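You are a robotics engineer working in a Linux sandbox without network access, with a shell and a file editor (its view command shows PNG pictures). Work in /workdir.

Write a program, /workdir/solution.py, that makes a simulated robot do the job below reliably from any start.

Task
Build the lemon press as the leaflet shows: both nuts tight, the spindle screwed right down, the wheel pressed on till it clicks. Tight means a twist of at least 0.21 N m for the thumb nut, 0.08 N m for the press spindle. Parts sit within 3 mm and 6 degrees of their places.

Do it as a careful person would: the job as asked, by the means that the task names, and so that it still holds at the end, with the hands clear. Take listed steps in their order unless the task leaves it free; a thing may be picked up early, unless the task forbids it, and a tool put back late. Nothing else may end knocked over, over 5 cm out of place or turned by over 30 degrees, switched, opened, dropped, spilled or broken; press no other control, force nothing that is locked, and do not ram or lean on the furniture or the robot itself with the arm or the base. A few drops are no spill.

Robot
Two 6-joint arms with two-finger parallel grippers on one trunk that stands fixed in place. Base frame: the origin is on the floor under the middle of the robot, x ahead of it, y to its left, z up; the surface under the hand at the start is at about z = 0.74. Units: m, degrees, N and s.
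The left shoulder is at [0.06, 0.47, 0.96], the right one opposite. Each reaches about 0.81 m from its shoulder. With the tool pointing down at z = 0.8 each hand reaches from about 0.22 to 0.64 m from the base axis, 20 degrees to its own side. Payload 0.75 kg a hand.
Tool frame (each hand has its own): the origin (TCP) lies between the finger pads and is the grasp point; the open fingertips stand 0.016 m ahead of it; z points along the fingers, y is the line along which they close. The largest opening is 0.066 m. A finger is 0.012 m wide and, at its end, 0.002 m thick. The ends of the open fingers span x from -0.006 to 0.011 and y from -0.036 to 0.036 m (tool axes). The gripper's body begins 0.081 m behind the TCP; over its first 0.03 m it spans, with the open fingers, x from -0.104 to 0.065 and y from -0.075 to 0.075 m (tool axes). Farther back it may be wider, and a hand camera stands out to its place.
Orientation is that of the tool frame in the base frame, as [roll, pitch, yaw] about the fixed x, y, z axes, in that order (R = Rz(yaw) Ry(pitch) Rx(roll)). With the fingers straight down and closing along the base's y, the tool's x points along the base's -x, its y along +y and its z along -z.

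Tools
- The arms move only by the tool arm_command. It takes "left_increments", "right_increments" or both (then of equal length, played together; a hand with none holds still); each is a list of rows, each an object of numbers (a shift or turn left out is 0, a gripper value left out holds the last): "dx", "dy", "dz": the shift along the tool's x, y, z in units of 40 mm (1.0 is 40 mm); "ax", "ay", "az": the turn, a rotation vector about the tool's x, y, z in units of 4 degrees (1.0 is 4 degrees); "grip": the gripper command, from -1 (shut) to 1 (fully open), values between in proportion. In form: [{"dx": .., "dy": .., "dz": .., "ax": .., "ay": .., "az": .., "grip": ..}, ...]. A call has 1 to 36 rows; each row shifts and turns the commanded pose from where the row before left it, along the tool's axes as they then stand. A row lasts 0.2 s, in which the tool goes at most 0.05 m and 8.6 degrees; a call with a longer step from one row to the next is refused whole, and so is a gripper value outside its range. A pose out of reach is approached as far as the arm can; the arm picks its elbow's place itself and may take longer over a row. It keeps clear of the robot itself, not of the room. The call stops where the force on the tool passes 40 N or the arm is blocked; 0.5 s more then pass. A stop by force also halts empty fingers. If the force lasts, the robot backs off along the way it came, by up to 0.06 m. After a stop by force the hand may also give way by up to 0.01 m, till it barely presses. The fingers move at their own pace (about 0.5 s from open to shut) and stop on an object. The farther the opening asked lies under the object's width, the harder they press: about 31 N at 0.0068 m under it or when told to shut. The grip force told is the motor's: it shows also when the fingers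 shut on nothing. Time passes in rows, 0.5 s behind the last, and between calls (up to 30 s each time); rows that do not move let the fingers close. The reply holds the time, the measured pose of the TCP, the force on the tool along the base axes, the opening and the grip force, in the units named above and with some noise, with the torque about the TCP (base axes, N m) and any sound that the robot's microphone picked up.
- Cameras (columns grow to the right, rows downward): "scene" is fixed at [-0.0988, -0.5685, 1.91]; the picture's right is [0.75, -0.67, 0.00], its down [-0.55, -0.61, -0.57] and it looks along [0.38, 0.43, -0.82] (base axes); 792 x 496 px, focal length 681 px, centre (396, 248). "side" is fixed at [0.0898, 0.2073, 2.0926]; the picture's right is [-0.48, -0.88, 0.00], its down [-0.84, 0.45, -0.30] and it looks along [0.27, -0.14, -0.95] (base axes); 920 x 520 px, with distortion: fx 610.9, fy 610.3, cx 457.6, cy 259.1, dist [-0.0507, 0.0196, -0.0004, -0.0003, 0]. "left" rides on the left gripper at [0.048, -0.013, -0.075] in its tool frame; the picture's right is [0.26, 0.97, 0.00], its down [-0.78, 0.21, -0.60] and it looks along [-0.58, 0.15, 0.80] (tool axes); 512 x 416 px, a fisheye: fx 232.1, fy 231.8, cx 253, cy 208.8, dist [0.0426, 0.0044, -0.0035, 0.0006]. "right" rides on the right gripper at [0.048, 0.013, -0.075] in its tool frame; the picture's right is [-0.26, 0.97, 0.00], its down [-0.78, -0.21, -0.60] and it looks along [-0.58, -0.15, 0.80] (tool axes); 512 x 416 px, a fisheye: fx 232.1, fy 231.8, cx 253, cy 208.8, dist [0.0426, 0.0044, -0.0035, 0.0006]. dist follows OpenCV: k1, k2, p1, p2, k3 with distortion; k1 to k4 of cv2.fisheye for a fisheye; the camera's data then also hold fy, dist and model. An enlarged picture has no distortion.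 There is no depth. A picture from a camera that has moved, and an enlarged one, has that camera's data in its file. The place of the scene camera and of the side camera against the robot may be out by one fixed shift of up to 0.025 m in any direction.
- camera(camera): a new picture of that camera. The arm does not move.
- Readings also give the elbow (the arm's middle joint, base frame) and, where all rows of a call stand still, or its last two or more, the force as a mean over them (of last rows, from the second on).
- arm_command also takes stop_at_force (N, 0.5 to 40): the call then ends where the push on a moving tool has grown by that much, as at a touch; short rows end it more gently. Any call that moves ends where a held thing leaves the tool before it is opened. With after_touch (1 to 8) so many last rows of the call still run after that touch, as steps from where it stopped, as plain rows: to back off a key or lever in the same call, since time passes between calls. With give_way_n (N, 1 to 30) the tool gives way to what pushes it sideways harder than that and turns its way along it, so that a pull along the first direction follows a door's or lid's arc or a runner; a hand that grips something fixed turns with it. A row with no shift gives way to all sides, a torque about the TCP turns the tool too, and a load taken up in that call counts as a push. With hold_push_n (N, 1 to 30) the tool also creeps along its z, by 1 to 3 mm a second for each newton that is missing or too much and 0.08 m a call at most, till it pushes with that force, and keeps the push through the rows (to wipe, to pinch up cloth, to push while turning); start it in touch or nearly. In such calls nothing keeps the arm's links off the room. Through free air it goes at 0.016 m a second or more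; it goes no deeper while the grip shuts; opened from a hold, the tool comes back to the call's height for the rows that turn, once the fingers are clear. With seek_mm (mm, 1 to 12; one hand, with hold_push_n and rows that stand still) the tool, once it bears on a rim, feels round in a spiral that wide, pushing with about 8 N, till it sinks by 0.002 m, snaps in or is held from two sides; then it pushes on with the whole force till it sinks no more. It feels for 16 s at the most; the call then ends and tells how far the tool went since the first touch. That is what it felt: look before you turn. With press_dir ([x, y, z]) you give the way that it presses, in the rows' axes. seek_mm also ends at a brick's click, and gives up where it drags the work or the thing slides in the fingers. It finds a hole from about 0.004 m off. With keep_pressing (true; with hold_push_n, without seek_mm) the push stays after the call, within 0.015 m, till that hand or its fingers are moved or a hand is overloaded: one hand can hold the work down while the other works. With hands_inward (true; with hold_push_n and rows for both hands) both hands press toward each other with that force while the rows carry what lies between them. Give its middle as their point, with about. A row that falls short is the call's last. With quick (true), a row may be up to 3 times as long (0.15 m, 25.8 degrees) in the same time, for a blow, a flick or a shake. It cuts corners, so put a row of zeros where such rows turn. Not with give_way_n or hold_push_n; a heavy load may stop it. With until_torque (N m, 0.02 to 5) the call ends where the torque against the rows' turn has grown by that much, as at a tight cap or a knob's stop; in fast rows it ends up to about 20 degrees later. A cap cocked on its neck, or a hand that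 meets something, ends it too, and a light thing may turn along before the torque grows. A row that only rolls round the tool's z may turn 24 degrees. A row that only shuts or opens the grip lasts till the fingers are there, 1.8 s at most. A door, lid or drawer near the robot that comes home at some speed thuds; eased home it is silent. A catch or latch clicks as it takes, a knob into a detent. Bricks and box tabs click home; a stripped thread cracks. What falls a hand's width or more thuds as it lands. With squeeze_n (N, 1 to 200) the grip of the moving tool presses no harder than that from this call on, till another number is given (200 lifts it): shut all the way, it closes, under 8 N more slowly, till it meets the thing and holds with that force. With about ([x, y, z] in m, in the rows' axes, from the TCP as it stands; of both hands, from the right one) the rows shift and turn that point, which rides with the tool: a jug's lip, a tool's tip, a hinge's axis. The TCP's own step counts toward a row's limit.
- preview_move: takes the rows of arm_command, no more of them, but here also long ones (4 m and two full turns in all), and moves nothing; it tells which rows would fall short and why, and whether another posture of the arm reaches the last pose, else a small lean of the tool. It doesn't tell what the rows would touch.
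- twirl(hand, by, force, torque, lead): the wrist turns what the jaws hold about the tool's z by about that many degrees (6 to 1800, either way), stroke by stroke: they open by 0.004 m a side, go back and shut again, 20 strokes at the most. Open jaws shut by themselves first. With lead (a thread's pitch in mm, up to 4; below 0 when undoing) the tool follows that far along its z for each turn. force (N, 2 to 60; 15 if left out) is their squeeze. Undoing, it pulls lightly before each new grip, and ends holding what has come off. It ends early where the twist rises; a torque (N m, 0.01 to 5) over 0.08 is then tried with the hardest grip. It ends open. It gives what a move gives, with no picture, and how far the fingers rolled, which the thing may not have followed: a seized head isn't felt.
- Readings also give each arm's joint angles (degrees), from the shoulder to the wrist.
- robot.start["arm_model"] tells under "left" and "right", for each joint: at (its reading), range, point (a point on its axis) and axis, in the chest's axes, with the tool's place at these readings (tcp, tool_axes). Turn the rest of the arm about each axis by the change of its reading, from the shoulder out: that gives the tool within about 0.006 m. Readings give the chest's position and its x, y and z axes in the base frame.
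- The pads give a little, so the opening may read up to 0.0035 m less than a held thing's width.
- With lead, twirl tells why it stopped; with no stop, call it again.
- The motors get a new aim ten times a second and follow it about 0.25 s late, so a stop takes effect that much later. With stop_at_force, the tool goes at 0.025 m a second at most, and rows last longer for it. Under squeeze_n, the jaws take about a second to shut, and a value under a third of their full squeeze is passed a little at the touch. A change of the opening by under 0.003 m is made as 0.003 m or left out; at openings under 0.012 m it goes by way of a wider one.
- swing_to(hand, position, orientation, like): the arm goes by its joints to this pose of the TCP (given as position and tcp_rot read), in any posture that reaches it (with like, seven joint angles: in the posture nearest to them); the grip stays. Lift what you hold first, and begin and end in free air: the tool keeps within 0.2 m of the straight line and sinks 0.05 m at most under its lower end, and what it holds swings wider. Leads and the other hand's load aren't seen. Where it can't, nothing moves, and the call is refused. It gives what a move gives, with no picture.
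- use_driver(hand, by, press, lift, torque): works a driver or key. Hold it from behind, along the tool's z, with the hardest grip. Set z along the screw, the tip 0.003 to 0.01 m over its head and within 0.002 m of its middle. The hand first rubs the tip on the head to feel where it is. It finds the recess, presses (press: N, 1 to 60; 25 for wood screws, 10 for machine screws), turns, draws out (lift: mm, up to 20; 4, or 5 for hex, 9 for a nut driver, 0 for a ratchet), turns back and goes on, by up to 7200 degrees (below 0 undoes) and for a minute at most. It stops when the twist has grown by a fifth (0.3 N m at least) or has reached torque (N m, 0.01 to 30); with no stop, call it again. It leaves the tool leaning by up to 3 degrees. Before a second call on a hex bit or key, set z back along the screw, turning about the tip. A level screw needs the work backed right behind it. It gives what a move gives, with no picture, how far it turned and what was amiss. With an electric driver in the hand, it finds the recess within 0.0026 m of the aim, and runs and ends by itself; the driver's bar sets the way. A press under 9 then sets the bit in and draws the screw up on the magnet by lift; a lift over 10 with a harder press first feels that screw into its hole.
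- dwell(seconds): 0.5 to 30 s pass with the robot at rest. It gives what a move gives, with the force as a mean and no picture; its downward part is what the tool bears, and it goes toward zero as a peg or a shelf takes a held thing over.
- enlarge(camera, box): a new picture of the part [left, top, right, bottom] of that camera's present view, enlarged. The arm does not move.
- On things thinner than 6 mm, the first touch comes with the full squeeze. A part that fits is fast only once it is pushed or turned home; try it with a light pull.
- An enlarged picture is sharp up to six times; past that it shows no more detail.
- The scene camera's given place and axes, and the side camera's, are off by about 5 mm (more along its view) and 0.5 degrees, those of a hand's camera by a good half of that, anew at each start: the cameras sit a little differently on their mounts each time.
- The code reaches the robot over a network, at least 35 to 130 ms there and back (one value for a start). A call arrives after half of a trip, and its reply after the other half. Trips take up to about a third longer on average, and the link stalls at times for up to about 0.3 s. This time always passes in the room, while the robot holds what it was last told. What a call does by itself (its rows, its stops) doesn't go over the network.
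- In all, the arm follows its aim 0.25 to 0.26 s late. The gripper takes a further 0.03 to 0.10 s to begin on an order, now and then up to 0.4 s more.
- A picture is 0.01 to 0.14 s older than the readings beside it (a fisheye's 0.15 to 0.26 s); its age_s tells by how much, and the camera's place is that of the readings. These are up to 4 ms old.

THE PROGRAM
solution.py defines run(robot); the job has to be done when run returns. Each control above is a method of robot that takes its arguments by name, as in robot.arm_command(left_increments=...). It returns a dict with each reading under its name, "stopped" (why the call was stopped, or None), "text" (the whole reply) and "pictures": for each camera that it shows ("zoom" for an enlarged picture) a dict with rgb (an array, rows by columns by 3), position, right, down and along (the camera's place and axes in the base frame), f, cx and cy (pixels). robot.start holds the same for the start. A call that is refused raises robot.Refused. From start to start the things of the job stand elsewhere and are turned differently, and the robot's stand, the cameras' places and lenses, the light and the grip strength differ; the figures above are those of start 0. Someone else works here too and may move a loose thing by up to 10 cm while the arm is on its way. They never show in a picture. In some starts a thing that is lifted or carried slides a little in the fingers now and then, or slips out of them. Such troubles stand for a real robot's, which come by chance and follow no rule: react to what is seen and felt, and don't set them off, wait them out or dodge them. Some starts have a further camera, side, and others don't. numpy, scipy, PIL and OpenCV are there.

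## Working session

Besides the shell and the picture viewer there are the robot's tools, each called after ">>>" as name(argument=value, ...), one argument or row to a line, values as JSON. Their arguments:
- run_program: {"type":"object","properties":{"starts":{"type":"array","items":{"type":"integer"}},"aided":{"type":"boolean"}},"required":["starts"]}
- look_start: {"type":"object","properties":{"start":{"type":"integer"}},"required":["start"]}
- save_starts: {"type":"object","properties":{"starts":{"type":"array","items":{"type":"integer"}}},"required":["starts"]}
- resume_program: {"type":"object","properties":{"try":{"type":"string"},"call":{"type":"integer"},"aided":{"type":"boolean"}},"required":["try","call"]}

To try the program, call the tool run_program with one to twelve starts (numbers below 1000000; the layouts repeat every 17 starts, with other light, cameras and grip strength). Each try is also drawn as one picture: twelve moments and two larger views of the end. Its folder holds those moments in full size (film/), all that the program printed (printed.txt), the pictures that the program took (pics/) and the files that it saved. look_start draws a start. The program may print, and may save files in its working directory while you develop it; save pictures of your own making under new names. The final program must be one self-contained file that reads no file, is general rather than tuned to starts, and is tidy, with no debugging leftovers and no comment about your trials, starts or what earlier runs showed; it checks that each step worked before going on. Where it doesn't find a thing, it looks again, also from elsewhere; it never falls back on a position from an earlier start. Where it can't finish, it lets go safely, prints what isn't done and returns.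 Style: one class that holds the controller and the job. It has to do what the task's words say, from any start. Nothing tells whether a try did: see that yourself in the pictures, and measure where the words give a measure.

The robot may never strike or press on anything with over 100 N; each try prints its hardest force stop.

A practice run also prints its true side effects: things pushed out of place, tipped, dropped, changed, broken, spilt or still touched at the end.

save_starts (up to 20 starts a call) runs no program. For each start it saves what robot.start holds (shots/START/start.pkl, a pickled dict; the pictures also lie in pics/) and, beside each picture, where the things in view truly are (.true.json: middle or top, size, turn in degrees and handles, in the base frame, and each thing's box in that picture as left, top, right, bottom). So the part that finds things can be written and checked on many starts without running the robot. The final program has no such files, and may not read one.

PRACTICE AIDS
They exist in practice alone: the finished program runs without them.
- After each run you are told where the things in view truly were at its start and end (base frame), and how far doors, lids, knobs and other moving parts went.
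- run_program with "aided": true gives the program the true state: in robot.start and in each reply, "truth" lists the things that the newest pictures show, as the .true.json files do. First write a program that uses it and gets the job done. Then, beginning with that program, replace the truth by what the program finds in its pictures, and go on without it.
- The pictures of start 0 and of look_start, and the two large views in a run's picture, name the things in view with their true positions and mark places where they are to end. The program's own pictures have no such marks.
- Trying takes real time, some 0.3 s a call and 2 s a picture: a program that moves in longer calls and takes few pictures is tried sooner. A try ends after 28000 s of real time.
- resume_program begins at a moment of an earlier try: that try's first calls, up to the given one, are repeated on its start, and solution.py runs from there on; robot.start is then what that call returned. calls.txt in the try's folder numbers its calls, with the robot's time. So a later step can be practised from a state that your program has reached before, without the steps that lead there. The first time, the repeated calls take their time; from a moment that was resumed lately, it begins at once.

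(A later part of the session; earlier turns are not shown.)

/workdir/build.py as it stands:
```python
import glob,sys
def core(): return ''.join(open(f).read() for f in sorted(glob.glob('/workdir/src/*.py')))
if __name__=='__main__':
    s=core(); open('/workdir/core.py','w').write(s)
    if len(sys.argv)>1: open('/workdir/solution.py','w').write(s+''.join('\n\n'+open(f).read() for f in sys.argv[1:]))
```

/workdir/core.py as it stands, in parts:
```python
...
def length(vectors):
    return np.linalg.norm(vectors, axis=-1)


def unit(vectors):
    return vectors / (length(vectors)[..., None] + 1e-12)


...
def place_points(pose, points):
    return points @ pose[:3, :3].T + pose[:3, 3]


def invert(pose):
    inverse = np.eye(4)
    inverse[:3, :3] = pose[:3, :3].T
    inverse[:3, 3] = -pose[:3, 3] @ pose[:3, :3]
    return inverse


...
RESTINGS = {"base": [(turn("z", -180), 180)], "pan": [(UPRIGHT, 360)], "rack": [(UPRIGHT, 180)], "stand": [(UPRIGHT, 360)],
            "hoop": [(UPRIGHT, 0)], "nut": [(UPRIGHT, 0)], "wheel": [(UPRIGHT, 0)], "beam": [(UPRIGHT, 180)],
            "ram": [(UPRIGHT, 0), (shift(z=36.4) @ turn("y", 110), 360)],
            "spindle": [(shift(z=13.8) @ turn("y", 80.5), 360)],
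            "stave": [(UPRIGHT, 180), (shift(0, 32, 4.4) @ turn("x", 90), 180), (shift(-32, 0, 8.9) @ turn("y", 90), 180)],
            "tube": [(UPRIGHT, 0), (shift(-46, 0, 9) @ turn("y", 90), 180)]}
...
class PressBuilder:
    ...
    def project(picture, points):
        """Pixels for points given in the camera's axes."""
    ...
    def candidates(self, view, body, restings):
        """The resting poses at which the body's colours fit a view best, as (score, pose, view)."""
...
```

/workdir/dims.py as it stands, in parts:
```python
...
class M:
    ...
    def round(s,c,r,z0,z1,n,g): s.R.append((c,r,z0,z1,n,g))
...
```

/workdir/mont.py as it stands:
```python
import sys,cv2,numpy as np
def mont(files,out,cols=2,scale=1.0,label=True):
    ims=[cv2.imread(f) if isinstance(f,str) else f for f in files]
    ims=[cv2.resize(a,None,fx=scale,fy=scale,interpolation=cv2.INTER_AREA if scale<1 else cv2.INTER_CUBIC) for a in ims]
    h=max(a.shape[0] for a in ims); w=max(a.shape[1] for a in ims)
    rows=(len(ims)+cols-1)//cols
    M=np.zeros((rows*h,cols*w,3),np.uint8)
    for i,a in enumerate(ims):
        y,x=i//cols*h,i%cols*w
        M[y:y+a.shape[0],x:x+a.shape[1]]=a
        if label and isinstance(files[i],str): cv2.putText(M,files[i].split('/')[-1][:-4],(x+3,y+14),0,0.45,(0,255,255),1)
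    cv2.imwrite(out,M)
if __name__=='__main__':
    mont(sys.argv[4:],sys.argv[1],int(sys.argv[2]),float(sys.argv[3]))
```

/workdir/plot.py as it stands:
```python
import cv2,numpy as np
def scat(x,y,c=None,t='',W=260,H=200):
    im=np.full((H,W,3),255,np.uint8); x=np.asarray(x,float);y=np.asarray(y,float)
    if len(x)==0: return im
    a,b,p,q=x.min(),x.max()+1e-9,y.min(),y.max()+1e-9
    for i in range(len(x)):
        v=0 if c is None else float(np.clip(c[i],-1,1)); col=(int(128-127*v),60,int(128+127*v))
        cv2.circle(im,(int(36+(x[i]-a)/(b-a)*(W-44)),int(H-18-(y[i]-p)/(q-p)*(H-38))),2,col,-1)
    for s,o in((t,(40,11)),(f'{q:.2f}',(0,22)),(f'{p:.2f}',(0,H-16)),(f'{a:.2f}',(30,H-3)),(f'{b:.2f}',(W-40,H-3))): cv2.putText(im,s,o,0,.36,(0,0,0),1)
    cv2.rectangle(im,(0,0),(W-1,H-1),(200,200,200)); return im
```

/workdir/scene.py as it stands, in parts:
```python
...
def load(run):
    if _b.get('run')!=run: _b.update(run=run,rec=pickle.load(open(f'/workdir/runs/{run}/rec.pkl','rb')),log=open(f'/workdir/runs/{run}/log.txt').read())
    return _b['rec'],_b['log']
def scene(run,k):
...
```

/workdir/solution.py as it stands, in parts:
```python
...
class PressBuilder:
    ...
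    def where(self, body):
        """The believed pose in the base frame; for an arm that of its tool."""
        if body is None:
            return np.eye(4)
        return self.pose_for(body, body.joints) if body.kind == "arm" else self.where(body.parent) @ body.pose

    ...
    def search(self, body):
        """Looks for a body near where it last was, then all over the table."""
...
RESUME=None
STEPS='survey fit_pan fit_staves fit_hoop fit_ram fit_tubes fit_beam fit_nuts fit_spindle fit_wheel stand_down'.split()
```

View /workdir/v/a.png

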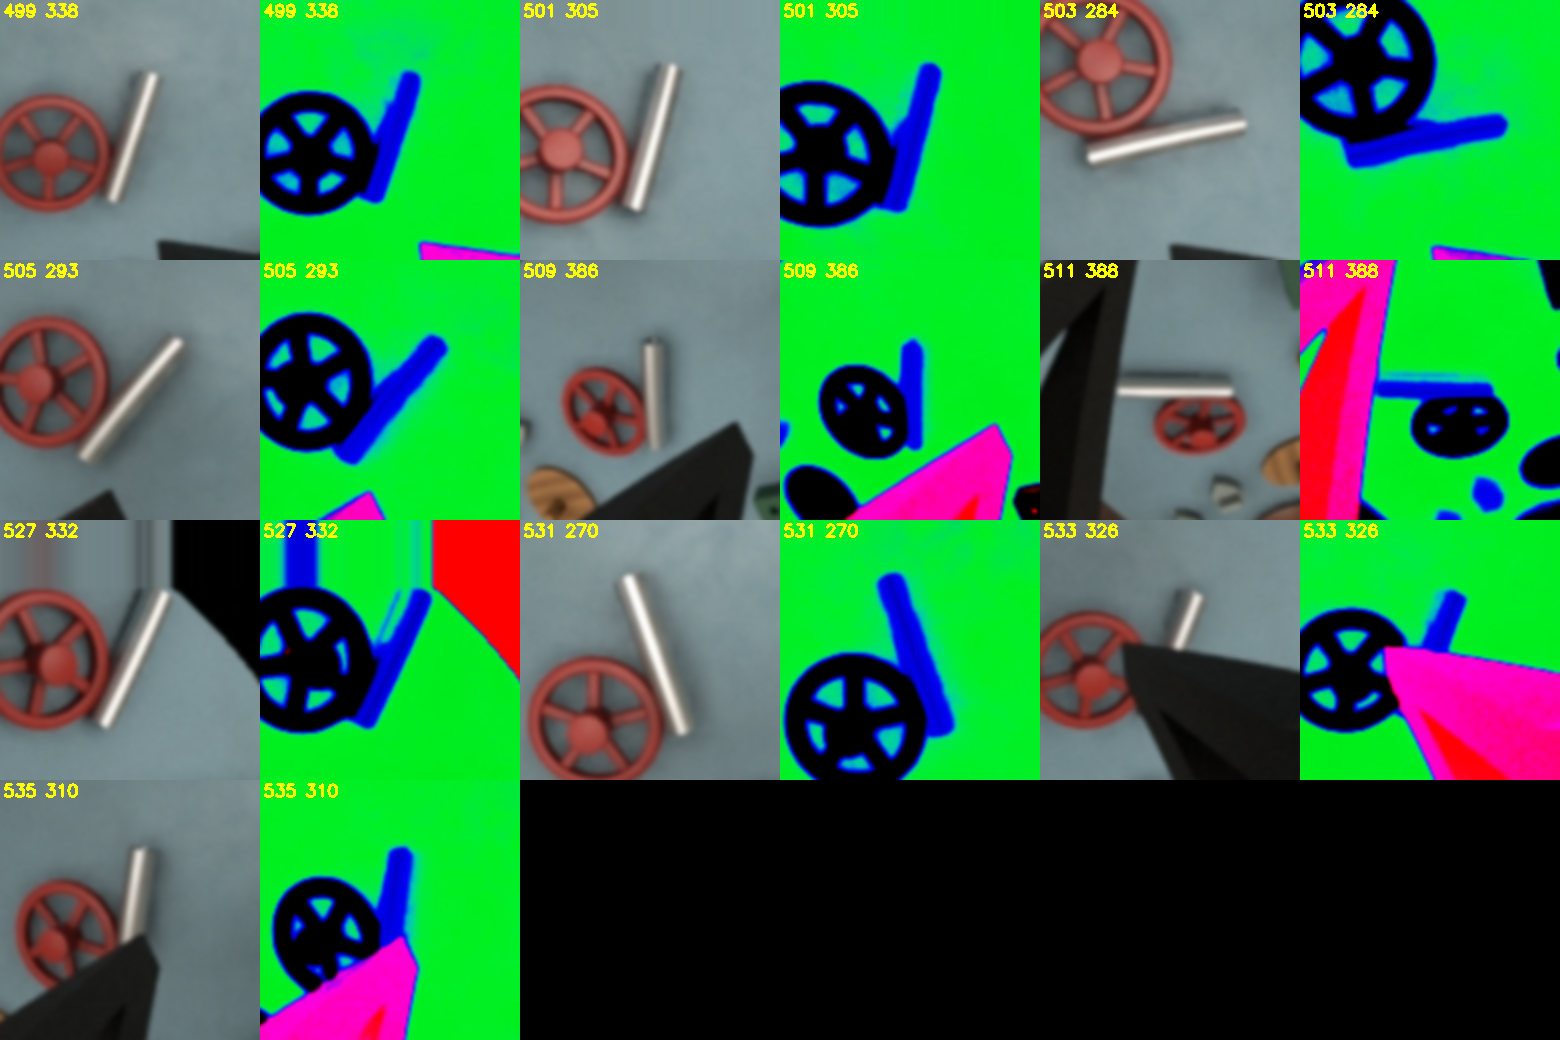

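```bash
cd /workdir && cat dev0.py dev1.py off.py; ls runs/021_start67; cat t31.py; cat src/40_vision.py
```

```text
import pickle, time, traceback
class Spy:
    """records every call"""
    def __init__(s,robot): s._r=robot; s.start=robot.start; s.Refused=robot.Refused; s.rec=[]; s.f=open('png.bin','w+b'); s.tag='start'; s.keep('start',{},robot.start); s.t=0
    def keep(s,name,k,r):
        d={a:v for a,v in r.items() if a!='pictures'}; d['call']=name; d['args']=k; d['tag']=s.tag
        d['pictures']={c:dict(p,rgb=s.f.write(cv2.imencode('.png',p['rgb'])[1].tobytes())) for c,p in r.get('pictures',{}).items()}; s.rec.append(d); s.t=r.get('time_s',getattr(s,'t',0))
    def __getattr__(s,name):
        def f(**k):
            r=getattr(s._r,name)(**k); s.keep(name,k,r); return r
        return f
    def save(s):
        import os,resource; print('peak MB',resource.getrusage(resource.RUSAGE_SELF).ru_maxrss//1024); s.f.seek(0)
        for d in s.rec:
            for p in d['pictures'].values(): p['rgb']=np.frombuffer(s.f.read(p['rgb']),np.uint8)
        pickle.dump(s.rec,open('rec.pkl','wb')); os.remove('png.bin')
LOG=open('log.txt','w') if __name__!='offline' else None
def log(*a): print(*a,file=LOG,flush=True)
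np.set_printoptions(precision=2,suppress=True,linewidth=200)
import functools,io
def P(T): return np.round(np.r_[T[:3,3],Rotation.from_matrix(T[:3,:3]).as_euler('ZYX',True)],1)
def brief(x):
    if isinstance(x,Record):
        if hasattr(x,'side'): return x.side[0].upper()
        if hasattr(x,'kind'): return x.kind
        if hasattr(x,'cost') and hasattr(x,'arm'): return f'<{x.arm.side} cost {x.cost:.2f} tilt {angle_between(x.pick[:3,2],-UP):.0f}/{angle_between(x.put[:3,2],-UP):.0f} {x.grasp.use}>'
        return '.'
    if isinstance(x,np.ndarray): return str(P(x)) if x.shape==(4,4) else str(x.round(1)) if x.size<7 else '#'
    if isinstance(x,(float,np.floating)): return f'{x:.2f}'
    if isinstance(x,(list,tuple)): return '('+','.join(map(brief,x))+')' if len(x)<5 else '#'
    return str(x)[:40]
DEPTH=[0]
def traced(name,extra=None,head=False):
    f=getattr(PressBuilder,name)
    def g(s,*a,**k):
        if head: log(' '*DEPTH[0]+f'[{len(s.robot.rec)-1} t{s.robot.t:.0f}]>',name,*map(brief,a))
        DEPTH[0]+=head; t0=time.process_time(); pre=extra(s,a,None) if extra else None
        try: r=f(s,*a,**k)
        except PressBuilder.Trouble as e:
            if not getattr(e,'told',0): log(' '*DEPTH[0]+'TROUBLE',name,e); e.told=1
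            raise
        finally: DEPTH[0]-=head
        dt=time.process_time()-t0
        if not head: log(' '*DEPTH[0]+f'[{len(s.robot.rec)-1}]',name,*[brief(x) for x in a if isinstance(x,Record) and hasattr(x,'kind')],'->',brief(r) if not isinstance(r,dict) else '',extra(s,a,pre) if extra else '',f'cpu{dt:.1f}' if dt>.6 else '')
        return r
    setattr(PressBuilder,name,g)
def x_conf(s,a,pre):
    if pre is None: s.obs=[]; return invert(s.where(a[0].camera))@s.where(a[1])@shift(*a[1].shape.middle)
    T=invert(s.where(a[0].camera))@s.where(a[1])@shift(*a[1].shape.middle); return f'{twist_between(pre,T).round(1)} {s.obs}'
def x_move(s,a,pre): return 1 if pre is None else f'miss {(s.where(a[0])-a[1])[:3,3].round(1)} calls {len(s.robot.rec)-s.n0}' if 1 else 0
def x_move(s,a,pre):
    if pre is None: return len(s.robot.rec)
    return f'miss {(s.where(a[0])-a[1])[:3,3].round(1)} n{len(s.robot.rec)-pre}'
_obs,_res=PressBuilder.observe,PressBuilder.resemblance
def obs(s,v,b): r=_obs(s,v,b); s.__dict__.setdefault('obs',[]).append(round(float(r),2)); return r
def res(s,v,b): r=_res(s,v,b); s.__dict__.setdefault('obs',[]).append([round(float(x),2) for x in r]); return r
PressBuilder.observe,PressBuilder.resemblance=obs,res
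for n in 'put_down look_round pick put_in set_aside search recover survey draw_base_near check_seat line_up close_in'.split()+[n for n in 'start_thread screw_home press_on offer hand_over'.split() if hasattr(PressBuilder,n)]: traced(n,head=True)
traced('confirm',x_conf); traced('settle',x_move); traced('lower',x_move); traced('travel',x_move); traced('plan'); traced('stroke',lambda s,a,p:1 if p is None else f'wound {s.wound(a[0]):.0f}'); traced('take_thread',lambda s,a,p:1 if p is None else f'z {a[1].pose[2,3]:.1f} tcp {(invert(s.where(a[1]))@s.where(a[0]))[:3,3].round(1)}'); traced('find',lambda s,a,p: 1 if p is None else P(s.where(a[0])))
def x_push(s,a,p):
    if p is None: return 1
    r=s.robot.rec[-1]; arm=a[0]
    return f"F {r[arm.side+'_force']} T {r[arm.side+'_ft_torque']} lead {(arm.aim-arm.joints).round(2)} tcp {P(s.where(arm))} load {P(invert(s.where(s.base))@s.where(arm.held)) if arm.held else ''} "+' | '.join(l for l in r['text'].splitlines() if not l.startswith(('left','right','chest','time')))
traced('push',x_push); traced('set_grip',lambda s,a,p: 1 if p is None else f'open {a[0].opening:.1f} f {a[0].grip_force}'); traced('plan_base',lambda s,a,p:1)
_look=PressBuilder.look
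def look(s,arm):
    v=_look(s,arm); s.robot.rec[-1]['belief']=[(b.kind,s.where(b)) for b in s.bodies]; return v
PressBuilder.look=look
def state(b):
    r=b.robot; b.robot=None
    for a in b.arms.values():
        if getattr(a,'view',None): a.view.slopes={}; a.view.colours={}
    d=pickle.dumps({k:v for k,v in b.__dict__.items()}); b.robot=r; return d
def run(robot):
    spy=Spy(robot); b=PressBuilder(spy); t0=time.time(); steps=STEPS
    if RESUME:
        b.__dict__.update(pickle.load(open(RESUME,'rb'))); b.robot=spy; b.note(robot.start)
    try:
        for name in steps:
            spy.tag=name if isinstance(name,str) else 'x'; log('=====',name,len(spy.rec)-1,'t',spy.t,'real',round(time.time()-t0),'cpu',round(time.process_time()))
            if name=='draw_base_near': b.persist(b.draw_base_near)
            elif isinstance(name,str): getattr(b,name)()
            else: name(b)
            open(f'after_{spy.tag}_{len(spy.rec)-1}.pkl','wb').write(state(b))
        print('DONE')
    except Exception as e: log(traceback.format_exc()); print('EXC',spy.tag,repr(e))
    spy.save(); print('real',round(time.time()-t0),'robot',spy.t)
# offline helpers on top of core
import subprocess; subprocess.run(['python3','/workdir/build.py'])
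from core import *
import core,an,time,pickle
from mont import mont
from plot import scat
def rgbpic(p): return dict(p,rgb=p['bgr'][...,::-1])
def tpose(t,dz=0): return on_table(t['centre'][0]*1e3,t['centre'][1]*1e3,t['yaw'])@shift(z=dz)
def from_truth(b,truth,sd=2):
    th={}
    for t in truth: th.setdefault(t['name'],[]).append(t)
    S=FLAT*[sd,sd,1,1,1,sd/2]; W={}
    def add(k,T,parent=None,s=S): W.setdefault(k,[]).append(b.add_body(k,parent,T,s)); return W[k][-1]
    add('base',tpose(th['press base'][0])); add('pan',tpose(th['juice pan'][0])@shift(y=13))
    for n,k in(('hoop','hoop'),('press ram','ram')):
        if n in th: add(k,tpose(th[n][0]))
    if len(th.get('stave',[]))==10:
        c=np.mean([t['centre'] for t in th['stave']],0)*1e3; r=add('rack',on_table(c[0],c[1],th['stave'][0]['yaw']))
        for s in RACK_SLOTS: add('stave',s,r,[.4,.4,.1,.2,.2,1])
    if len(th.get('spacer tube',[]))==2:
        c=np.mean([t['centre'] for t in th['spacer tube']],0)*1e3; r=add('stand',on_table(c[0],c[1],th['spacer tube'][0]['yaw']))
        for s in STAND_SLOTS: add('tube',s,r,[.4,.4,.1,.2,.2,1])
    return W
def draw(b,view,bodies=None,scale=2,col=(255,0,255),im=None):
    if im is None:
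        im=cv2.resize(view.picture['rgb'][...,::-1],None,fx=scale,fy=scale,interpolation=cv2.INTER_CUBIC); im=np.clip(255*(im/255.)**.75,0,255).astype(np.uint8)
    for o in bodies or b.bodies:
        if o.shape is None or o.kind=='palm': continue
        T=invert(b.where(view.camera))@b.where(o); P,t=b.edges(view,o.shape,T,b.screens(view.camera,o))
        for u in (b.project(view.picture,place_points(T,P))+.5)*scale-.5: cv2.circle(im,(int(u[0]*16),int(u[1]*16)),12,col,-1,cv2.LINE_AA,4)
    return im
def fake(rec):
    st=dict(rec[0]); st['pictures']={k:rgbpic(p) for k,p in st['pictures'].items()}; return PressBuilder(Record(start=st))
def replay_views(run,tag='survey',n=None):
    rec=pickle.load(open(f'/workdir/runs/{run}/rec.pkl','rb')); st=dict(rec[0]); dec=lambda p:dict(p,rgb=cv2.imdecode(p['rgb'],1))
    st['pictures']={k:dec(p) for k,p in st['pictures'].items()}; b=PressBuilder(Record(start=st)); views=[]
    for d in rec[1:]:
        if d['tag']!=tag: continue
        if 'left_position' in d: b.note(d)
        for c,p in d['pictures'].items():
            if c in BOTH: views.append(b.make_view(dec(p),b.arms[c].camera))
    return b,views[:n]
after_fit_hoop_435.pkl
after_fit_pan_163.pkl
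after_fit_ram_461.pkl
after_fit_staves_412.pkl
after_survey_32.pkl
calls.txt
film
film.png
log.txt
pics
printed.txt
rec.pkl
solution.py
# why is a body not found: t31.py run kind
from off import *
import sys
np.set_printoptions(precision=2,suppress=True,linewidth=200)
run,kind=sys.argv[1:3]; b,views=replay_views(run)
for view in views[::2]:
    b.revisit(view)
    for f in view.camera.parent.fingers: b.observe(view,f)
L=[x for x in b.bodies if x.kind in RESTINGS and x.parent is None]
for body in L:
    if body.kind==kind and (kind!='nut' or body is b.nuts[1]): break
    b.find(body,views,RESTINGS[body.kind][:1])
C=sorted((g for v in views for g in b.candidates(v,body,RESTINGS[kind][:1])),key=lambda g:-g[0])
for s,p,v in C[:10]: print(round(float(s),2),p[:2,3].round(),round(yaw_of(p)),[v is w for w in views].index(True))
ob,rs,ev=b.observe,b.resemblance,b.evidence; tr=[]
b.observe=lambda *a:(tr.append(round(float(r:=ob(*a)),2)),r)[1]; b.resemblance=lambda *a:(tr.append(np.round(r:=rs(*a),2)),r)[1]
def e(v,x):
    tr.clear(); r=ev(v,x)
    if r: print([v is w for w in views].index(True),b.where(x)[:2,3].round(),round(float(r),2),*tr[1:])
    return r
b.evidence=e; print(b.find(body,views,RESTINGS[kind][:1]))
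mont([v.picture['rgb'][...,::-1] for v in views],'v/a.png',4,0.8)
    # ------------------------------------------------------------------------------------------------- vision

    def make_view(self, picture, camera):
        image = cv2.GaussianBlur(picture["rgb"].astype(np.float32), (0, 0), 0.7)
        return Record(picture=picture, camera=camera, image=image, slopes={}, colours={}, stances=self.latest.stances)

    def revisit(self, moment):
        """Poses the arms, in the belief, as they stood at a view or a reply."""
        for arm, (joints, opening) in zip(self.arms.values(), moment.stances):
            self.set_joints(arm, joints)
            for sign, finger in zip((-1, 1), arm.fingers):
                finger.pose = shift(y=sign * opening / 2)

    @staticmethod
    def project(picture, points):
        """Pixels for points given in the camera's axes."""
        flat = points[..., :2]
        if picture.get("model") == "fisheye":
            angle = np.arctan2(length(flat), points[..., 2])
            flat = unit(flat) * (angle * np.polyval([*picture["dist"][::-1], 1], angle ** 2))[..., None]
        else:
            flat = flat / np.maximum(points[..., 2:], 1e-6)
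        return flat * [picture["f"], picture.get("fy", picture["f"])] + [picture["cx"], picture["cy"]]

    @staticmethod
    def in_frame(picture, pixels):
        height, width = picture["rgb"].shape[:2]
        inside = np.all((pixels > 4) & (pixels < [width - 5, height - 5]), axis=-1)
        if picture.get("model") == "fisheye":
            inside &= length(pixels - [picture["cx"], picture["cy"]]) < 0.49 * width
        return inside

    @staticmethod
    def blocked(planes, points, eye, margin):
        """Which points cannot be seen from the eye, for solids that are grown by the margin."""
        normals, size = planes[..., :3].reshape(-1, 3).T, (len(points), *planes.shape[:2])
        room = (margin - planes[..., 3].ravel() - points @ normals).reshape(size)
        rate = ((eye - points) @ normals).reshape(size)
        cross = room / np.where(rate == 0, 1e-9, rate)
        return np.any(np.where(rate < 0, cross, 0).max(axis=2) < np.where(rate >= 0, cross, 1).min(axis=2), axis=1)

    def screens(self, camera, body):
        """The shapes that may stand between a camera and a body, as (shape, pose, margin)."""
        eye, middle = self.where(camera)[:3, 3], place_points(self.where(body), body.shape.middle)
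        found = []
        for other in self.bodies:
            if other.shape is None or other is body or (other.kind == "palm" and other.parent is camera.parent):
                continue
            pose = self.where(other)
            centre = place_points(pose, other.shape.middle)
            share = np.clip((centre - eye) @ (middle - eye) / length(middle - eye) ** 2, 0, 1)
            if length(eye + share * (middle - eye) - centre) < other.shape.radius + share * body.shape.radius:
                found.append((other.shape, pose, 1.0 if other.kind in ("finger", "palm") else -0.3))
        return found

    def visible(self, view, shape, pose, points, screens):
        """Which points of a shape show in the view, with the shape at a pose in the camera's axes."""
        seen = self.in_frame(view.picture, self.project(view.picture, place_points(pose, points)))
        camera = self.where(view.camera)
        for other, other_pose, margin in [(shape, camera @ pose, -0.35)] + screens:
            to_other = invert(other_pose) @ camera
            seen[seen] = ~self.blocked(other.planes, place_points(to_other @ pose, points[seen]), to_other[:3, 3], margin)
        return seen

    def edges(self, view, shape, pose, screens):
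        """The points and tangents of the shape's edges and outlines that show in the view."""
        eye = invert(pose)[:3, 3]
        across = np.cross(shape.tangents, eye - shape.points)
        sine = np.clip(shape.radii / (length(across)[:, None] + 1e-9), -1, 1)
        points = shape.points + shape.radii * (np.sqrt(1 - sine ** 2) * unit(across) + sine * np.cross(unit(across), shape.tangents))
        keep = length(np.cross(unit(points - eye), shape.tangents)) > 0.15
        keep[keep] = self.visible(view, shape, pose, points[keep], screens)
        return points[keep], shape.tangents[keep]

    def pixel_flow(self, view, pose, points):
        """The points' pixels, and how these move for a unit of each twist of the shape."""
        pixels = self.project(view.picture, place_points(pose, points))
        moved = [self.project(view.picture, place_points(pose @ pose_of(step), points)) for step in 0.01 * np.eye(6)]
        return pixels, (np.stack(moved, axis=2) - pixels[..., None]) / 0.01

    def pixel_normals(self, view, pose, points, tangents):
        along = unit(self.project(view.picture, place_points(pose, points + 0.02 * tangents))
                     - self.project(view.picture, place_points(pose, points)))
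        return along[:, ::-1] * [-1, 1]

    @staticmethod
    def slopes(view, blur):
        """The strength of the picture's edges across eight directions, less what all directions share, in hundredths."""
        if blur not in view.slopes:
            image = np.log(cv2.GaussianBlur(view.image, (0, 0), 0.6 * blur) + 25)
            across, down = cv2.Sobel(image, -1, 1, 0) / 8, cv2.Sobel(image, -1, 0, 1) / 8
            maps = np.stack([length(across * float(np.cos(a)) + down * float(np.sin(a))) for a in np.arange(8) * np.pi / 8])
            maps = maps / (maps.max(axis=0) + 0.06 / blur)
            view.slopes[blur] = np.rint(100 * (maps - maps.mean(axis=0))).astype(np.int8)
        return view.slopes[blur]

    def search_edges(self, view, pose, points, tangents, root):
        """Searches the likely poses (pose + root @ offset) on ever finer grids for the best overlap of edges."""
        pick = np.linspace(0, len(points) - 1, min(len(points), 160)).astype(int)
        points, tangents = points[pick], tangents[pick]
        height, width = view.image.shape[:2]
        offset, reach = np.zeros(6), None
        while True:
            here = pose @ pose_of(root @ offset)
            pixels, flow = self.pixel_flow(view, here, points)
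            normals = self.pixel_normals(view, here, points, tangents)
            if reach is None:
                _, spread, axes = np.linalg.svd((flow @ root).reshape(-1, 6) / np.sqrt(len(points)), full_matrices=False)
                reach = 3 * spread
            if reach.max() < 4:
                return offset
            step = next(s for s in (2, 3, 4, 6, 8, 12, 16, 24, 32, 64) if np.prod(2 * (reach // s) + 1) < 30000 or s == 64)
            ticks = [np.arange(-(r // step), r // step + 1) * step / max(s, 1e-9) for r, s in zip(reach, spread)]
            trials = np.stack(np.meshgrid(*ticks), axis=-1).reshape(-1, 6) @ axes
            direction = np.round(np.arctan2(normals[:, 1], normals[:, 0]) * 8 / np.pi).astype(int) % 8
            scores = []
            for batch in np.array_split(trials, len(trials) // 1000 + 1):
                moved = (batch @ (flow @ root).reshape(-1, 6).T + pixels.ravel() + 0.5).astype(np.int32)
                rows, columns = moved[:, 1::2].clip(0, height - 1), moved[:, ::2].clip(0, width - 1)
                scores.append(self.slopes(view, step)[direction, rows, columns].mean(axis=1))
            offset = offset + trials[np.argmax(np.concatenate(scores) - 0.4 * np.sum((offset + trials) ** 2, axis=1))]
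            reach = np.minimum(reach, 1.5 * step if step > 2 else 0)

    @staticmethod
    def match_edges(view, pixels, normals, spread):
        """For each point, the distance along its normal to the likeliest edge, and that edge's strength."""
        reach = int(2 * spread) + 2
        ticks = np.arange(-reach - 1, reach + 2)
        profile = 0
        for aside in (-1.5, 0, 1.5):
            at = (pixels + aside * normals[:, ::-1] * [1, -1])[:, None] + ticks[:, None] * normals[:, None]
            profile += cv2.remap(view.image, at.astype(np.float32), None, cv2.INTER_LINEAR, borderMode=cv2.BORDER_REPLICATE)
        slope = length((profile[:, 2:] - profile[:, :-2]) / (profile.mean(axis=1, keepdims=True) + 75)) / 2
        before, here, after = slope[:, :-2], slope[:, 1:-1], slope[:, 2:]
        score = ((here >= before) & (here > after)) * np.minimum(here, 0.2) * np.exp(-0.5 * (ticks[2:-2] / spread) ** 2)
        rows, best = np.arange(len(pixels)), score.argmax(axis=1)
        before, here, after = before[rows, best], here[rows, best], after[rows, best]
        fraction = np.clip(0.5 * (before - after) / np.minimum(before - 2 * here + after, -1e-9), -0.5, 0.5)
        return ticks[2:-2][best] + fraction, np.clip((here - 0.012) / 0.04, 0, 1) * (score[rows, best] > 0)

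    def fit(self, view, body):
        """Fits a body's edges to a view, within what the belief allows; None if too little of it shows."""
        start = invert(self.where(view.camera)) @ self.where(body)
        screens = self.screens(view.camera, body)
        points, tangents = self.edges(view, body.shape, start, screens)
        if len(points) < 15:
            return None
        matrix = self.relative_sensitivity(body, view.camera)
        matrix[5] *= body.kind not in ROUND
        floor = np.square(np.r_[[0.12] * 3, [0.15 / body.shape.radius / RADIAN] * 3])
        root = np.linalg.cholesky(matrix @ self.covariance @ matrix.T + np.diag(floor))
        offset = self.search_edges(view, start, points, tangents, root)
        for spread in (3.0, 2.0, 1.5, 1.2):
            pose = start @ pose_of(root @ offset)
            if spread > 1.8:
                points, tangents = self.edges(view, body.shape, pose, screens)
                if len(points) < 15:
                    return None
            pixels, flow = self.pixel_flow(view, pose, points)
            normals = self.pixel_normals(view, pose, points, tangents)
            distance, strength = self.match_edges(view, pixels, normals, spread)
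            flow = np.einsum("ni,nij->nj", normals, flow)
            noise = np.hypot(0.35, 0.25 * length(flow[:, :3]))
            flow, step = flow @ root, np.zeros(6)
            for tolerance in np.geomspace(spread, 0.5 * spread, 4):
                miss = (distance - flow @ step) / np.maximum(tolerance, 1.5 * noise)
                weight = strength / (1 + miss ** 2) ** 2 / noise ** 2 * min(0.4, 60 / len(points))
                information = flow.T @ (flow * weight[:, None]) + np.eye(6)
                step = np.linalg.solve(information, flow.T @ (weight * distance) - offset)
            offset = offset + step
        agreeing = (np.abs(distance - flow @ step) < 2 * noise) & (strength > 0.1)
        lit = self.colour_map(view, "dark")[tuple(np.int32(pixels[:, ::-1] + 0.5).clip(0, np.subtract(view.image.shape[:2], 1)).T)] < 0.5
        return Record(pose=start @ pose_of(root @ offset), offset=offset, information=information,
                      gain=np.linalg.solve(root, matrix @ self.covariance).T,
                      share=agreeing.sum() / max(np.sum(agreeing | lit), 0.6 * len(points)))

    def observe(self, view, body):
        """Updates the belief from a body's edges in a view. Gives the share of them that it saw, or 0 for too few."""
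        for _ in range(3):
            fit = self.fit(view, body)
            if fit is None or fit.share < 0.4 or length(fit.offset) > 7:
                return 0.0
            before = self.where(view.camera), self.where(body)
            self.correct(fit.gain @ fit.offset)
            if np.abs(twist_between(invert(before[0]) @ before[1], fit.pose)).max() < 4:
                break
        self.covariance -= fit.gain @ (np.eye(6) - np.linalg.inv(fit.information)) @ fit.gain.T
        return fit.share
```

```bash
cd /workdir && export OMP_NUM_THREADS=1 && mkdir -p cases && cat > replay.py <<'E'
# replay a run with its own solution.py on recorded replies; dump the state at each find() after the survey into cases/
import sys,pickle,glob,re,os,numpy as np,cv2,types
run=sys.argv[1]; call=int(sys.argv[2]); D=f'/workdir/runs/{run}'
src=open(D+'/solution.py').read(); src=src[:src.index('import pickle, time, traceback')]
m=types.ModuleType('old'); sys.modules['old']=m; exec(src,m.__dict__)
rec=pickle.load(open(D+'/rec.pkl','rb'))
steps='survey fit_pan fit_staves fit_hoop fit_ram fit_tubes fit_beam fit_nuts fit_spindle fit_wheel stand_down'.split()
k,name,f=max((int(x.group(2)),x.group(1),f) for f in glob.glob(D+'/after_*') for x in [re.search(r'after_(\w+)_(\d+).pkl',f)] if int(x.group(2))<=call)
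class Stop(Exception): pass
class R:
    Refused=Stop
    def __getattr__(s,n):
        def g(**a):
            global k; k+=1
            if k>=len(rec) or k>end: raise Stop
            r=dict(rec[k]); assert r['call']==n,(k,n,r['call']); r['pictures']={c:dict(p,rgb=cv2.imdecode(p['rgb'],1)) for c,p in r['pictures'].items()}; return r
        return g
end=int(sys.argv[3])
b=m.PressBuilder.__new__(m.PressBuilder); b.__dict__.update(pickle.load(open(f,'rb'))); b.robot=R()
find=m.PressBuilder.find
def f2(s,body,views,restings):
    r=s.robot; s.robot=None
    for v in views+[a.view for a in s.arms.values()]: v.slopes={}; v.colours={}
    pickle.dump((s.__dict__,body,views,restings),open(f'/workdir/cases/{run}_{body.kind}_{k}.pkl','wb')); s.robot=r
    x=find(s,body,views,restings); print(k,body.kind,x,s.where(body)[:3,3].round(),flush=True); return x
m.PressBuilder.find=f2
try:
    for n in steps[steps.index(name)+1:]: getattr(b,n)()
except (Stop,m.PressBuilder.Trouble) as e: print('end',k,repr(e))
E
python3 replay.py 021_start67 473 540; python3 replay.py 021_start53 40 52;  python3 replay.py 021_start52 40 54; python3 replay.py 021_start60 480 498; python3 replay.py 021_start63 270 330; ls -la cases; grep -n "Record" src/10_geometry.py | head -3
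```

```text
480 tube False [    0.     0. -5000.]
511 tube False [    0.     0. -5000.]
537 tube False [    0.     0. -5000.]
end 537 Trouble('the tube cannot be found')
50 nut True [376. 151. 740.]
end 60 Trouble('a move was refused: ')
52 nut True [456. 485. 740.]
end 62 Trouble('a move was refused: ')
496 beam True [ 488. -142.  740.]
end 506 Trouble('a move was refused: ')
end 337 Trouble('a move was refused: ')
total 148620
drwxr-xr-x  2 agent agent     4096 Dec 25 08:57 .
drwxr-xr-x 11 agent agent     4096 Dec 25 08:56 ..
-rw-r--r--  1 agent agent 15785961 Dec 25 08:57 021_start52_nut_52.pkl
-rw-r--r--  1 agent agent 15771110 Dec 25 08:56 021_start53_nut_50.pkl
-rw-r--r--  1 agent agent 15760343 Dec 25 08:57 021_start60_beam_496.pkl
-rw-r--r--  1 agent agent 15776285 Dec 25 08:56 021_start67_tube_480.pkl
-rw-r--r--  1 agent agent 47732239 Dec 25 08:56 021_start67_tube_511.pkl
-rw-r--r--  1 agent agent 41340947 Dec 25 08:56 021_start67_tube_537.pkl
8:from types import SimpleNamespace as Record
```

```bash
cd /workdir && export OMP_NUM_THREADS=1 && cat > case.py <<'E'
from off import *
import sys
np.set_printoptions(precision=2,suppress=True,linewidth=200)
def load_case(f):
    d,body,views,restings=pickle.load(open(f,'rb')); b=PressBuilder.__new__(PressBuilder); b.__dict__.update(d)
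    fresh=PressBuilder(Record(start=pickle.load(open('/workdir/cases/start.pkl','rb'))))
    for x,y in zip(b.bodies,fresh.bodies): assert x.kind==y.kind; x.shape=y.shape
    return b,body,views,RESTINGS[body.kind]
def why(b,body,views,restings,talk=True):
    C=sorted((g for v in views for g in b.candidates(v,body,restings)),key=lambda g:-g[0])
    for s,p,v in C[:14*talk]: print(round(float(s),2),place_points(p,body.shape.middle).round(),p[:3,2],[v is w for w in views].index(True))
    ob,rs,ev=b.observe,b.resemblance,b.evidence; tr=[]
    b.observe=lambda *a:(tr.append(round(float(r:=ob(*a)),2)),r)[1]; b.resemblance=lambda *a:(tr.append(np.round(r:=rs(*a),2)),r)[1]
    def e(v,x):
        tr.clear(); r=ev(v,x)
        if tr and tr[0][0]>=.5 and talk: print([v is w for w in views].index(True),place_points(b.where(x),x.shape.middle).round(),b.where(x)[:3,2],round(float(r),2),*tr)
        return r
    b.evidence=e; print('FOUND',b.find(body,views,restings),place_points(b.where(body),body.shape.middle).round(),b.where(body)[:3,2])
if __name__=='__main__':
    for f in sys.argv[1:]:
        if f!='-q': print(f); why(*load_case(f),'-q' not in sys.argv)
E
python3 -c "
import pickle
r=pickle.load(open('runs/021_start67/rec.pkl','rb'))[0]; pickle.dump(dict(r),open('cases/start.pkl','wb'))"; python3 case.py cases/021_start67_tube_511.pkl
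```

```text
cases/021_start67_tube_511.pkl
0.86 [746. -82. 786.] [0. 0. 1.] 9
0.83 [567. 247. 786.] [0. 0. 1.] 5
0.83 [565. 322. 786.] [0. 0. 1.] 0
0.83 [567. 226. 786.] [0. 0. 1.] 5
0.83 [758. 374. 786.] [0. 0. 1.] 1
0.83 [570. 166. 786.] [0. 0. 1.] 3
0.83 [568. 163. 786.] [0. 0. 1.] 4
0.83 [568. 241. 786.] [0. 0. 1.] 4
0.82 [565. 304. 786.] [0. 0. 1.] 4
0.82 [567. 139. 786.] [0. 0. 1.] 5
0.82 [567. 274. 786.] [0. 0. 1.] 5
0.82 [570. 247. 786.] [0. 0. 1.] 3
0.82 [568. 289. 786.] [0. 0. 1.] 0
0.82 [758. 530. 786.] [0. 0. 1.] 1
13 [746. -82. 786.] [0. 0. 1.] -0.27 [1.   0.79 0.2 ] 0.0 [1.   0.79 0.2 ]
5 [567. 247. 786.] [0. 0. 1.] -0.23 [1.   0.7  0.27] 0.0 [1.   0.7  0.27]
0 [565. 322. 786.] [0. 0. 1.] -0.25 [1.   0.68 0.31] 0.0 [1.   0.68 0.31]
1 [758. 374. 786.] [0. 0. 1.] -0.24 [1.   0.73 0.3 ] 0.0 [1.   0.73 0.3 ]
3 [570. 166. 786.] [0. 0. 1.] -0.28 [1.   0.69 0.29] 0.0 [1.   0.69 0.29]
5 [567. 139. 786.] [0. 0. 1.] -0.25 [1.   0.68 0.28] 0.0 [1.   0.68 0.28]
5 [567. 274. 786.] [0. 0. 1.] -0.17 [1.   0.69 0.33] 0.0 [0.87 0.66 0.31]
1 [758. 530. 786.] [0. 0. 1.] -0.23 [1.   0.68 0.26] 0.0 [1.   0.68 0.26]
5 [570.  49. 786.] [0. 0. 1.] -0.25 [1.   0.67 0.28] 0.0 [1.   0.67 0.28]
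7 [ 315. -576.  786.] [0. 0. 1.] -0.01 [1.   0.68 0.86] 0.0 [1.   0.68 0.86]
8 [ 315. -576.  786.] [0. 0. 1.] -0.3 [1.   0.32 0.68] 0.0 [1.   0.32 0.68]
1 [758. 503. 786.] [0. 0. 1.] -0.23 [1.   0.66 0.34] 0.0 [1.   0.66 0.34]
FOUND False [    0.     0. -4954.] [0. 0. 1.]
```

```bash
cd /workdir && export OMP_NUM_THREADS=1 && cat > t61.py <<'E'
from scene import *
out=[]
for run in ['021_start53','021_start51']:
    rec,log=load(run); L=[]
    for k,r in enumerate(rec):
        if 'belief' not in r: continue
        side=list(r['pictures'])[0]; cam=[T for kd,T in r['belief'] if kd=='camera'][side=='right']
        for n,T in enumerate(T for kd,T in r['belief'] if kd=='nut'):
            d=cam[:3,3]-T[:3,3]; el=np.degrees(np.arcsin(d[2]/length(d))); q=invert(cam)@T
            if length(d)<230 and unit(q[:3,3])[2]>.6 and (n==0 or run!='021_start53'): L.append((el+length(d)/10,k,n,el,length(d)))
    L.sort(); seen=[]
    for _,k,n,el,d in L:
        if any(abs(k-j)<6 for j in seen): continue
        seen.append(k)
        if len(seen)>6: break
        b,v,arm=scene(run,k); u=b.project(v.picture,place_points(invert(b.where(v.camera))@b.where([x for x in b.bodies if x.kind=='nut'][n]),np.array([[0,0,6.]])))[0]
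        c=cv2.resize(cv2.getRectSubPix(v.picture['rgb'][...,::-1].copy(),(76,76),tuple(map(float,u))),None,fx=4,fy=4,interpolation=cv2.INTER_CUBIC); c=np.clip(255*(c/255.)**.75,0,255).astype(np.uint8)
        cv2.putText(c,f'{run[-2:]} {k} el{el:.0f} d{d:.0f}',(3,16),0,.55,(0,255,255),2); out.append(c)
mont(out,'v/a.png',6,1)
E
python3 t61.py; cat t54.py; cat src/50_motion.py
```

```text
from scene import *
import sys
kind=sys.argv[1]; V=pickle.load(open(f'v/views_{kind}.pkl','rb'))
b,_,_=scene(V[0]['run'],V[0]['k']); b.where=lambda x:np.eye(4)
G=[];desc={}; ae=core.add_edge
def spy(shape,corners,spacing,radius=0.):
    n=len(shape.radii); ae(shape,corners,spacing,radius); c=np.asarray(corners,float)
    key=('bar',abs(radius)) if radius else ('rim',round(c[0,2],1),round(float(np.ptp(c[:,:2],axis=0).max()/2),1 if kind!='pan' else -1)) if np.ptp(c[:,2])==0 and len(c)>4 else ('other',)
    g=desc.setdefault(key,len(desc)); G.extend([g]*(len(shape.radii)-n))
core.add_edge=spy; sh=getattr(core,kind+'_shape')(); core.add_edge=ae; G=np.array(G); keys=list(desc)
out=np.cross(sh.tangents,UP); names=[];D=[]
for g,key in enumerate(keys):
    m=(G==g)[:,None]
    if key[0]=='bar': names.append(f'bar{key[1]}'); D.append(np.c_[0*out,m*np.sign(sh.radii)])
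    elif key[0]=='rim': names+= [f'r({key[2]}@{key[1]})','z']; D+=[np.c_[m*out,0*m],np.c_[m*UP,0*m]]
    elif kind in('stave','beam'): names.append('upr'); D.append(np.c_[m*np.sign(sh.points)*[1,1,0],0*m])
D=np.array(D,float); p=np.zeros(len(D))
def model(p,eye):
    X=np.c_[sh.points,sh.radii]+np.tensordot(p,D,1); P,r=X[:,:3],X[:,3:]
    a=np.cross(sh.tangents,eye-P); s=np.clip(r/length(a)[:,None],-1,1)
    return P+r*(np.sqrt(1-s**2)*unit(a)+s*np.cross(unit(a),sh.tangents))
for o in V:
    o['pic']['rgb']=cv2.imdecode(o['pic']['rgb'],1); o['x']=np.zeros(6); o['scr']=[(b.bodies[i].shape,T,m) for i,T,m in o['scr']]
    A=np.array([unit(np.cross(o['up'],[.3,.9,.1])),[0,0,0],o['up']]); A[1]=np.cross(A[2],A[0]); A=np.kron(np.eye(2),A)
    sd=np.array([2,2,2,3,3,3] if o['tag']=='held' else [2,2,2 if o['tag']=='seat' and kind in('nut','spindle') else .8 if o['tag']=='table' else .4,.4,.4,3])
    o['I']=A.T@np.diag(1/sd**2.)@A+np.diag([0,0,0,0,0,1e4*(kind in ROUND)]); o['A']=A
for it,spread in enumerate([3,2,1.5,1.5,1.2,1.2,1.2]):
    H=np.eye(len(p))/.4**2; g=-p/.4**2; back=[]; R=[]
    for o in V:
        T=o['T']@pose_of(o['x']); eye=invert(T)[:3,3]; P=model(p,eye); v=b.make_view(o['pic'],None); t=sh.tangents
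        ok=length(np.cross(unit(P-eye),t))>.15; ok[ok]=b.visible(v,sh,T,model(0*p,eye)[ok],o['scr'])
        if ok.sum()<25: back.append(None); continue
        px,flow=b.pixel_flow(v,T,P[ok]); n=b.pixel_normals(v,T,P[ok],t[ok]); dist,st=b.match_edges(v,px,n,spread)
        A=np.einsum('ni,nij->nj',n,flow)
        Bm=np.stack([((b.project(v.picture,place_points(T,model(p+.01*e,eye)[ok]))-px)*n).sum(1)/.01 for e in np.eye(len(p))],1)
        w=st/(1+(dist/(.7*spread))**2)**2/.5**2*.3
        K=np.linalg.inv(A.T@(A*w[:,None])+o['I']); gx=A.T@(w*dist)-o['I']@o['x']; Hxp=A.T@(Bm*w[:,None])
        H+=Bm.T@(Bm*w[:,None])-Hxp.T@K@Hxp; g+=Bm.T@(w*dist)-Hxp.T@K@gx; back.append((K,gx,Hxp)); R.append(np.c_[G[ok],dist,st])
    dp=np.linalg.solve(H,g)*(it>1); p=p+dp
    for o,k in zip(V,back):
        if k: o['x']=o['x']+k[0]@(k[1]-k[2]@dp)
    R=np.vstack(R)
    if it in(1,6):
        print('  ',' '.join(f'{tag}{np.mean([o["A"]@o["x"] for o in V if o["tag"]==tag],0)[2]:+.2f}' for tag in('table','held','seat')),[f'{(R[:,0]==k).sum()}:{np.mean((np.abs(R[R[:,0]==k,1])<.7)&(R[R[:,0]==k,2]>.1)):.2f}' for k in range(len(keys)) if (R[:,0]==k).any()])
print(kind,' '.join(f'{n}{x:+.2f}' +('?' if s>.15 else '') for n,x,s in zip(names,p,np.sqrt(np.diag(np.linalg.inv(H))))))
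    # ------------------------------------------------------------------------------------------------- motion

    @staticmethod
    def leads(arm, joints):
        """How far the aim has to lead each joint to overcome friction and weight: moving down, and moving up."""
        links = link_poses(arm.side, joints)
        lever = np.mean([length((links[k][:3, 3] - SHOULDER[arm.side])[:2]) for k in (3, 6)])
        elbow = (links[2][:2, 3] - SHOULDER[arm.side][:2]) @ links[0][:2, 0]
        down = [-0.14, -0.95 - 0.0018 * elbow - 0.0022 * lever, -0.72, -0.1, -0.22, -0.14]
        return np.array([down, [0.14, -0.3, -0.03, 0.1, 0.26, 0.14]]) + arm.trim

    def aims_along(self, arm, path):
        """The aims that make the joints follow a path of joint readings, one for each row."""
        aims, aim, last = [], arm.aim, arm.joints
        for joints in path:
            moving = np.abs(joints - last) > 0.04
            arm.heading = np.where(moving, np.sign(joints - last), arm.heading)
            down, up = self.leads(arm, joints)
            lead = np.where(arm.heading > 0, up, down)
            if not aims and abs((last + lead - aim)[1]) > 0.8 and moving[1]:
                aims.append(np.where(moving, last + 0.85 * lead + 0.15 * (aim - last), aim))
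            aim, last = np.where(moving, joints + lead, aim), np.where(moving, joints, last)
            aims.append(aim)
        return aims

    @staticmethod
    def rows_to(arm, aim):
        """The rows of arm_command that take the arm's aim to other joint angles."""
        for count in itertools.count(1):
            poses = [tool_pose(arm.side, joints) for joints in np.linspace(arm.aim, aim, count + 1)]
            steps = np.array([twist_between(*pair) for pair in zip(poses, poses[1:])])
            if length(steps[:, :3]).max() < 49 and length(steps[:, 3:]).max() < 8.5:
                arm.aim = aim
                return [dict(zip(("dx", "dy", "dz", "ax", "ay", "az"), (step / [40, 40, 40, 4, 4, 4]).tolist()))
                        for step in steps]

    def command(self, control, **arguments):
        """Calls one of the robot's controls and takes over its readings."""
        try:
            return self.note(control(**arguments))
        except self.robot.Refused as refusal:
            for arm in self.arms.values():
                arm.aim, arm.aim_known = arm.joints, False
            raise self.Trouble(f"a move was refused: {refusal}") from refusal

    def play(self, moves, opening=None, **options):
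        """Moves arms through their aims, given as (arm, aims), and raises Trouble if the robot stops the call."""
        rows = {arm.side: [row for aim in aims for row in self.rows_to(arm, aim)] for arm, aims in moves}
        count = max(map(len, rows.values()))
        for side_rows in rows.values():
            side_rows += [{"dx": 0.0}] * (count - len(side_rows))
            if opening is not None:
                side_rows[0] = dict(side_rows[0], grip=float(np.clip(2 * opening / WIDEST - 1, -1, 1)))
        for first in range(0, count, 36):
            reply = self.command(self.robot.arm_command, **options,
                                 **{side + "_increments": side_rows[first:first + 36] for side, side_rows in rows.items()})
            if reply["stopped"]:
                raise self.Trouble(f"the arm was stopped: {reply['stopped']}")
            if "out of reach" in reply["text"] or "leant on" in reply["text"]:
                for arm, _ in moves:
                    arm.aim, arm.aim_known = arm.joints, False
                raise self.Trouble("the arm could not go where it was sent")
        return reply

    def follow(self, arm, path, opening=None, rest=0, **options):
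        aims = self.aims_along(arm, path)
        return self.play([(arm, aims + aims[-1:] * rest)], opening, **options)

    def set_grip(self, arm, opening, **options):
        return self.play([(arm, [arm.aim])], opening, **options)

    @staticmethod
    def sweep(side, start, end, speed=38.0):
        """Joint angles for each row of a smooth move; the speed is the most millimetres in a row."""
        samples = [tool_pose(side, joints) for joints in np.linspace(start, end, 5)]
        steps = np.array([twist_between(*pair) for pair in zip(samples, samples[1:])])
        count = int(4 * max(length(steps[:, :3]).max() / speed, length(steps[:, 3:]).max() / 7.5)) + 2
        pace = np.minimum(np.minimum(np.arange(count) + 1, count - np.arange(count)), 2.0)
        return list(start + np.outer(np.cumsum(pace) / pace.sum(), end - start))

    def line(self, arm, start, end, speed):
        """Joint readings for each row of a straight move of the tool."""
        step = twist_between(start, end)
        count = int(max(length(step[:3]) / speed, length(step[3:]) / 4)) + 1
        path = [self.joints_for(arm, start @ pose_of(step * (k + 1) / count)) for k in range(count)]
        if any(joints is None for joints in path):
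            raise self.Trouble("a pose is out of reach")
        return path

    def learn_friction(self, arm, before):
        """After a free move: adapts the leads to how far the joints that moved have stayed behind their aims."""
        moved = arm.joints - before
        for joint in np.flatnonzero((np.abs(moved) > 0.25) & (np.sign(moved) == arm.heading)):
            way = int(moved[joint] > 0)
            miss = (arm.aim - arm.joints - self.leads(arm, arm.joints)[way])[joint]
            arm.trim[way, joint] += 0.15 * np.clip(miss, -0.4, 0.4)

    def settle(self, arm, goal, tolerance=0.7, spot=(0, 0, 0), lever=0.0, height=0.35):
        """Corrects the tool's pose at a spot in its axes, by those joints that gain more than their friction spoils.
        The lever tells how far from the spot a turn about the vertical matters, and height how much the height does."""
        weights = np.array([1, 1, height, 0.5, 0.5, max(0.3, lever * RADIAN)])
        for _ in range(4):
            here, before = self.where(arm) @ shift(*spot), arm.joints
            miss = weights * (np.kron(np.eye(2), here[:3, :3]) @ twist_between(here, goal @ shift(*spot)))
            effects = weights[:, None] * (adjoint(shift(*-here[:3, 3])) @ joint_twists(arm.side, before + arm.errors[:6]))
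            options = []
            for used in itertools.product((0, 1), repeat=6):
                change = np.linalg.lstsq(effects * used, miss, rcond=1e-4)[0] * used
                scatter = JOINT_SCATTER * used * np.where(np.sign(change) == arm.heading, 1, 1.7)
                options.append((length(np.r_[miss - effects @ change, scatter * length(effects.T)]), change))
            change = min(options, key=lambda option: option[0])[1]
            if length(miss) < tolerance or not change.any():
                return
            down, up = self.leads(arm, before)
            aim = np.where((change != 0) & (np.sign(change) != arm.heading), before + np.where(change > 0, up, down), arm.aim) + change
            arm.heading = np.where(change, np.sign(change), arm.heading)
            self.play([(arm, np.linspace(arm.aim, aim, 4)[1:])])
            self.learn_friction(arm, before)

    def roll(self, arm, degrees, pace=23.0, rest=0, **options):
        """Turns the wrist alone, clockwise as the tool looks; the pace is the most degrees in a row."""
        count = int(abs(degrees) / pace) + 1
        rows = [{"az": degrees / count / 4}] * count + [{"az": 0.0}] * rest
        arm.aim = arm.aim + np.eye(6)[5] * degrees * JOINT_SIGNS[arm.side]
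        return self.command(self.robot.arm_command, **options, **{arm.side + "_increments": rows})

    def push(self, arm, point, force):
        """Presses straight down at a point, by leading each joint as far as its friction and softness ask."""
        torques = -force * (adjoint(shift(*-point)) @ joint_twists(arm.side, arm.joints))[2] / RADIAN / 1000
        down, up = self.leads(arm, arm.joints)
        aim = arm.joints + (up + down) / 2 + np.clip(torques, -1, 1) * (up - down) / 2 + torques / STIFFNESS
        return self.play([(arm, np.linspace(arm.aim, aim, 5)[1:])])

    def slide(self, arm, goal, speed=12.0, **options):
        """Moves the tool straight to a pose."""
        return self.follow(arm, self.line(arm, self.where(arm), goal, speed), **options)

    def renew_aim(self, arm):
        """In free air: tells the robot outright an aim that holds the arm still, after a call that has left it unknown."""
        if not arm.aim_known:
            arm.aim, arm.aim_known, arm.heading = arm.joints + self.leads(arm, arm.joints).mean(axis=0), True, np.zeros(6)
            pose = tool_pose(arm.side, arm.aim)
            self.command(self.robot.swing_to, hand=arm.side, position=(pose[:3, 3] / 1000).tolist(), like=np.insert(arm.aim, 2, 0).tolist(),
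                         orientation=Rotation.from_matrix(pose[:3, :3]).as_euler("xyz", True).tolist())
            if not arm.aim_known:
                raise self.Trouble("the arm is not free to move")
```

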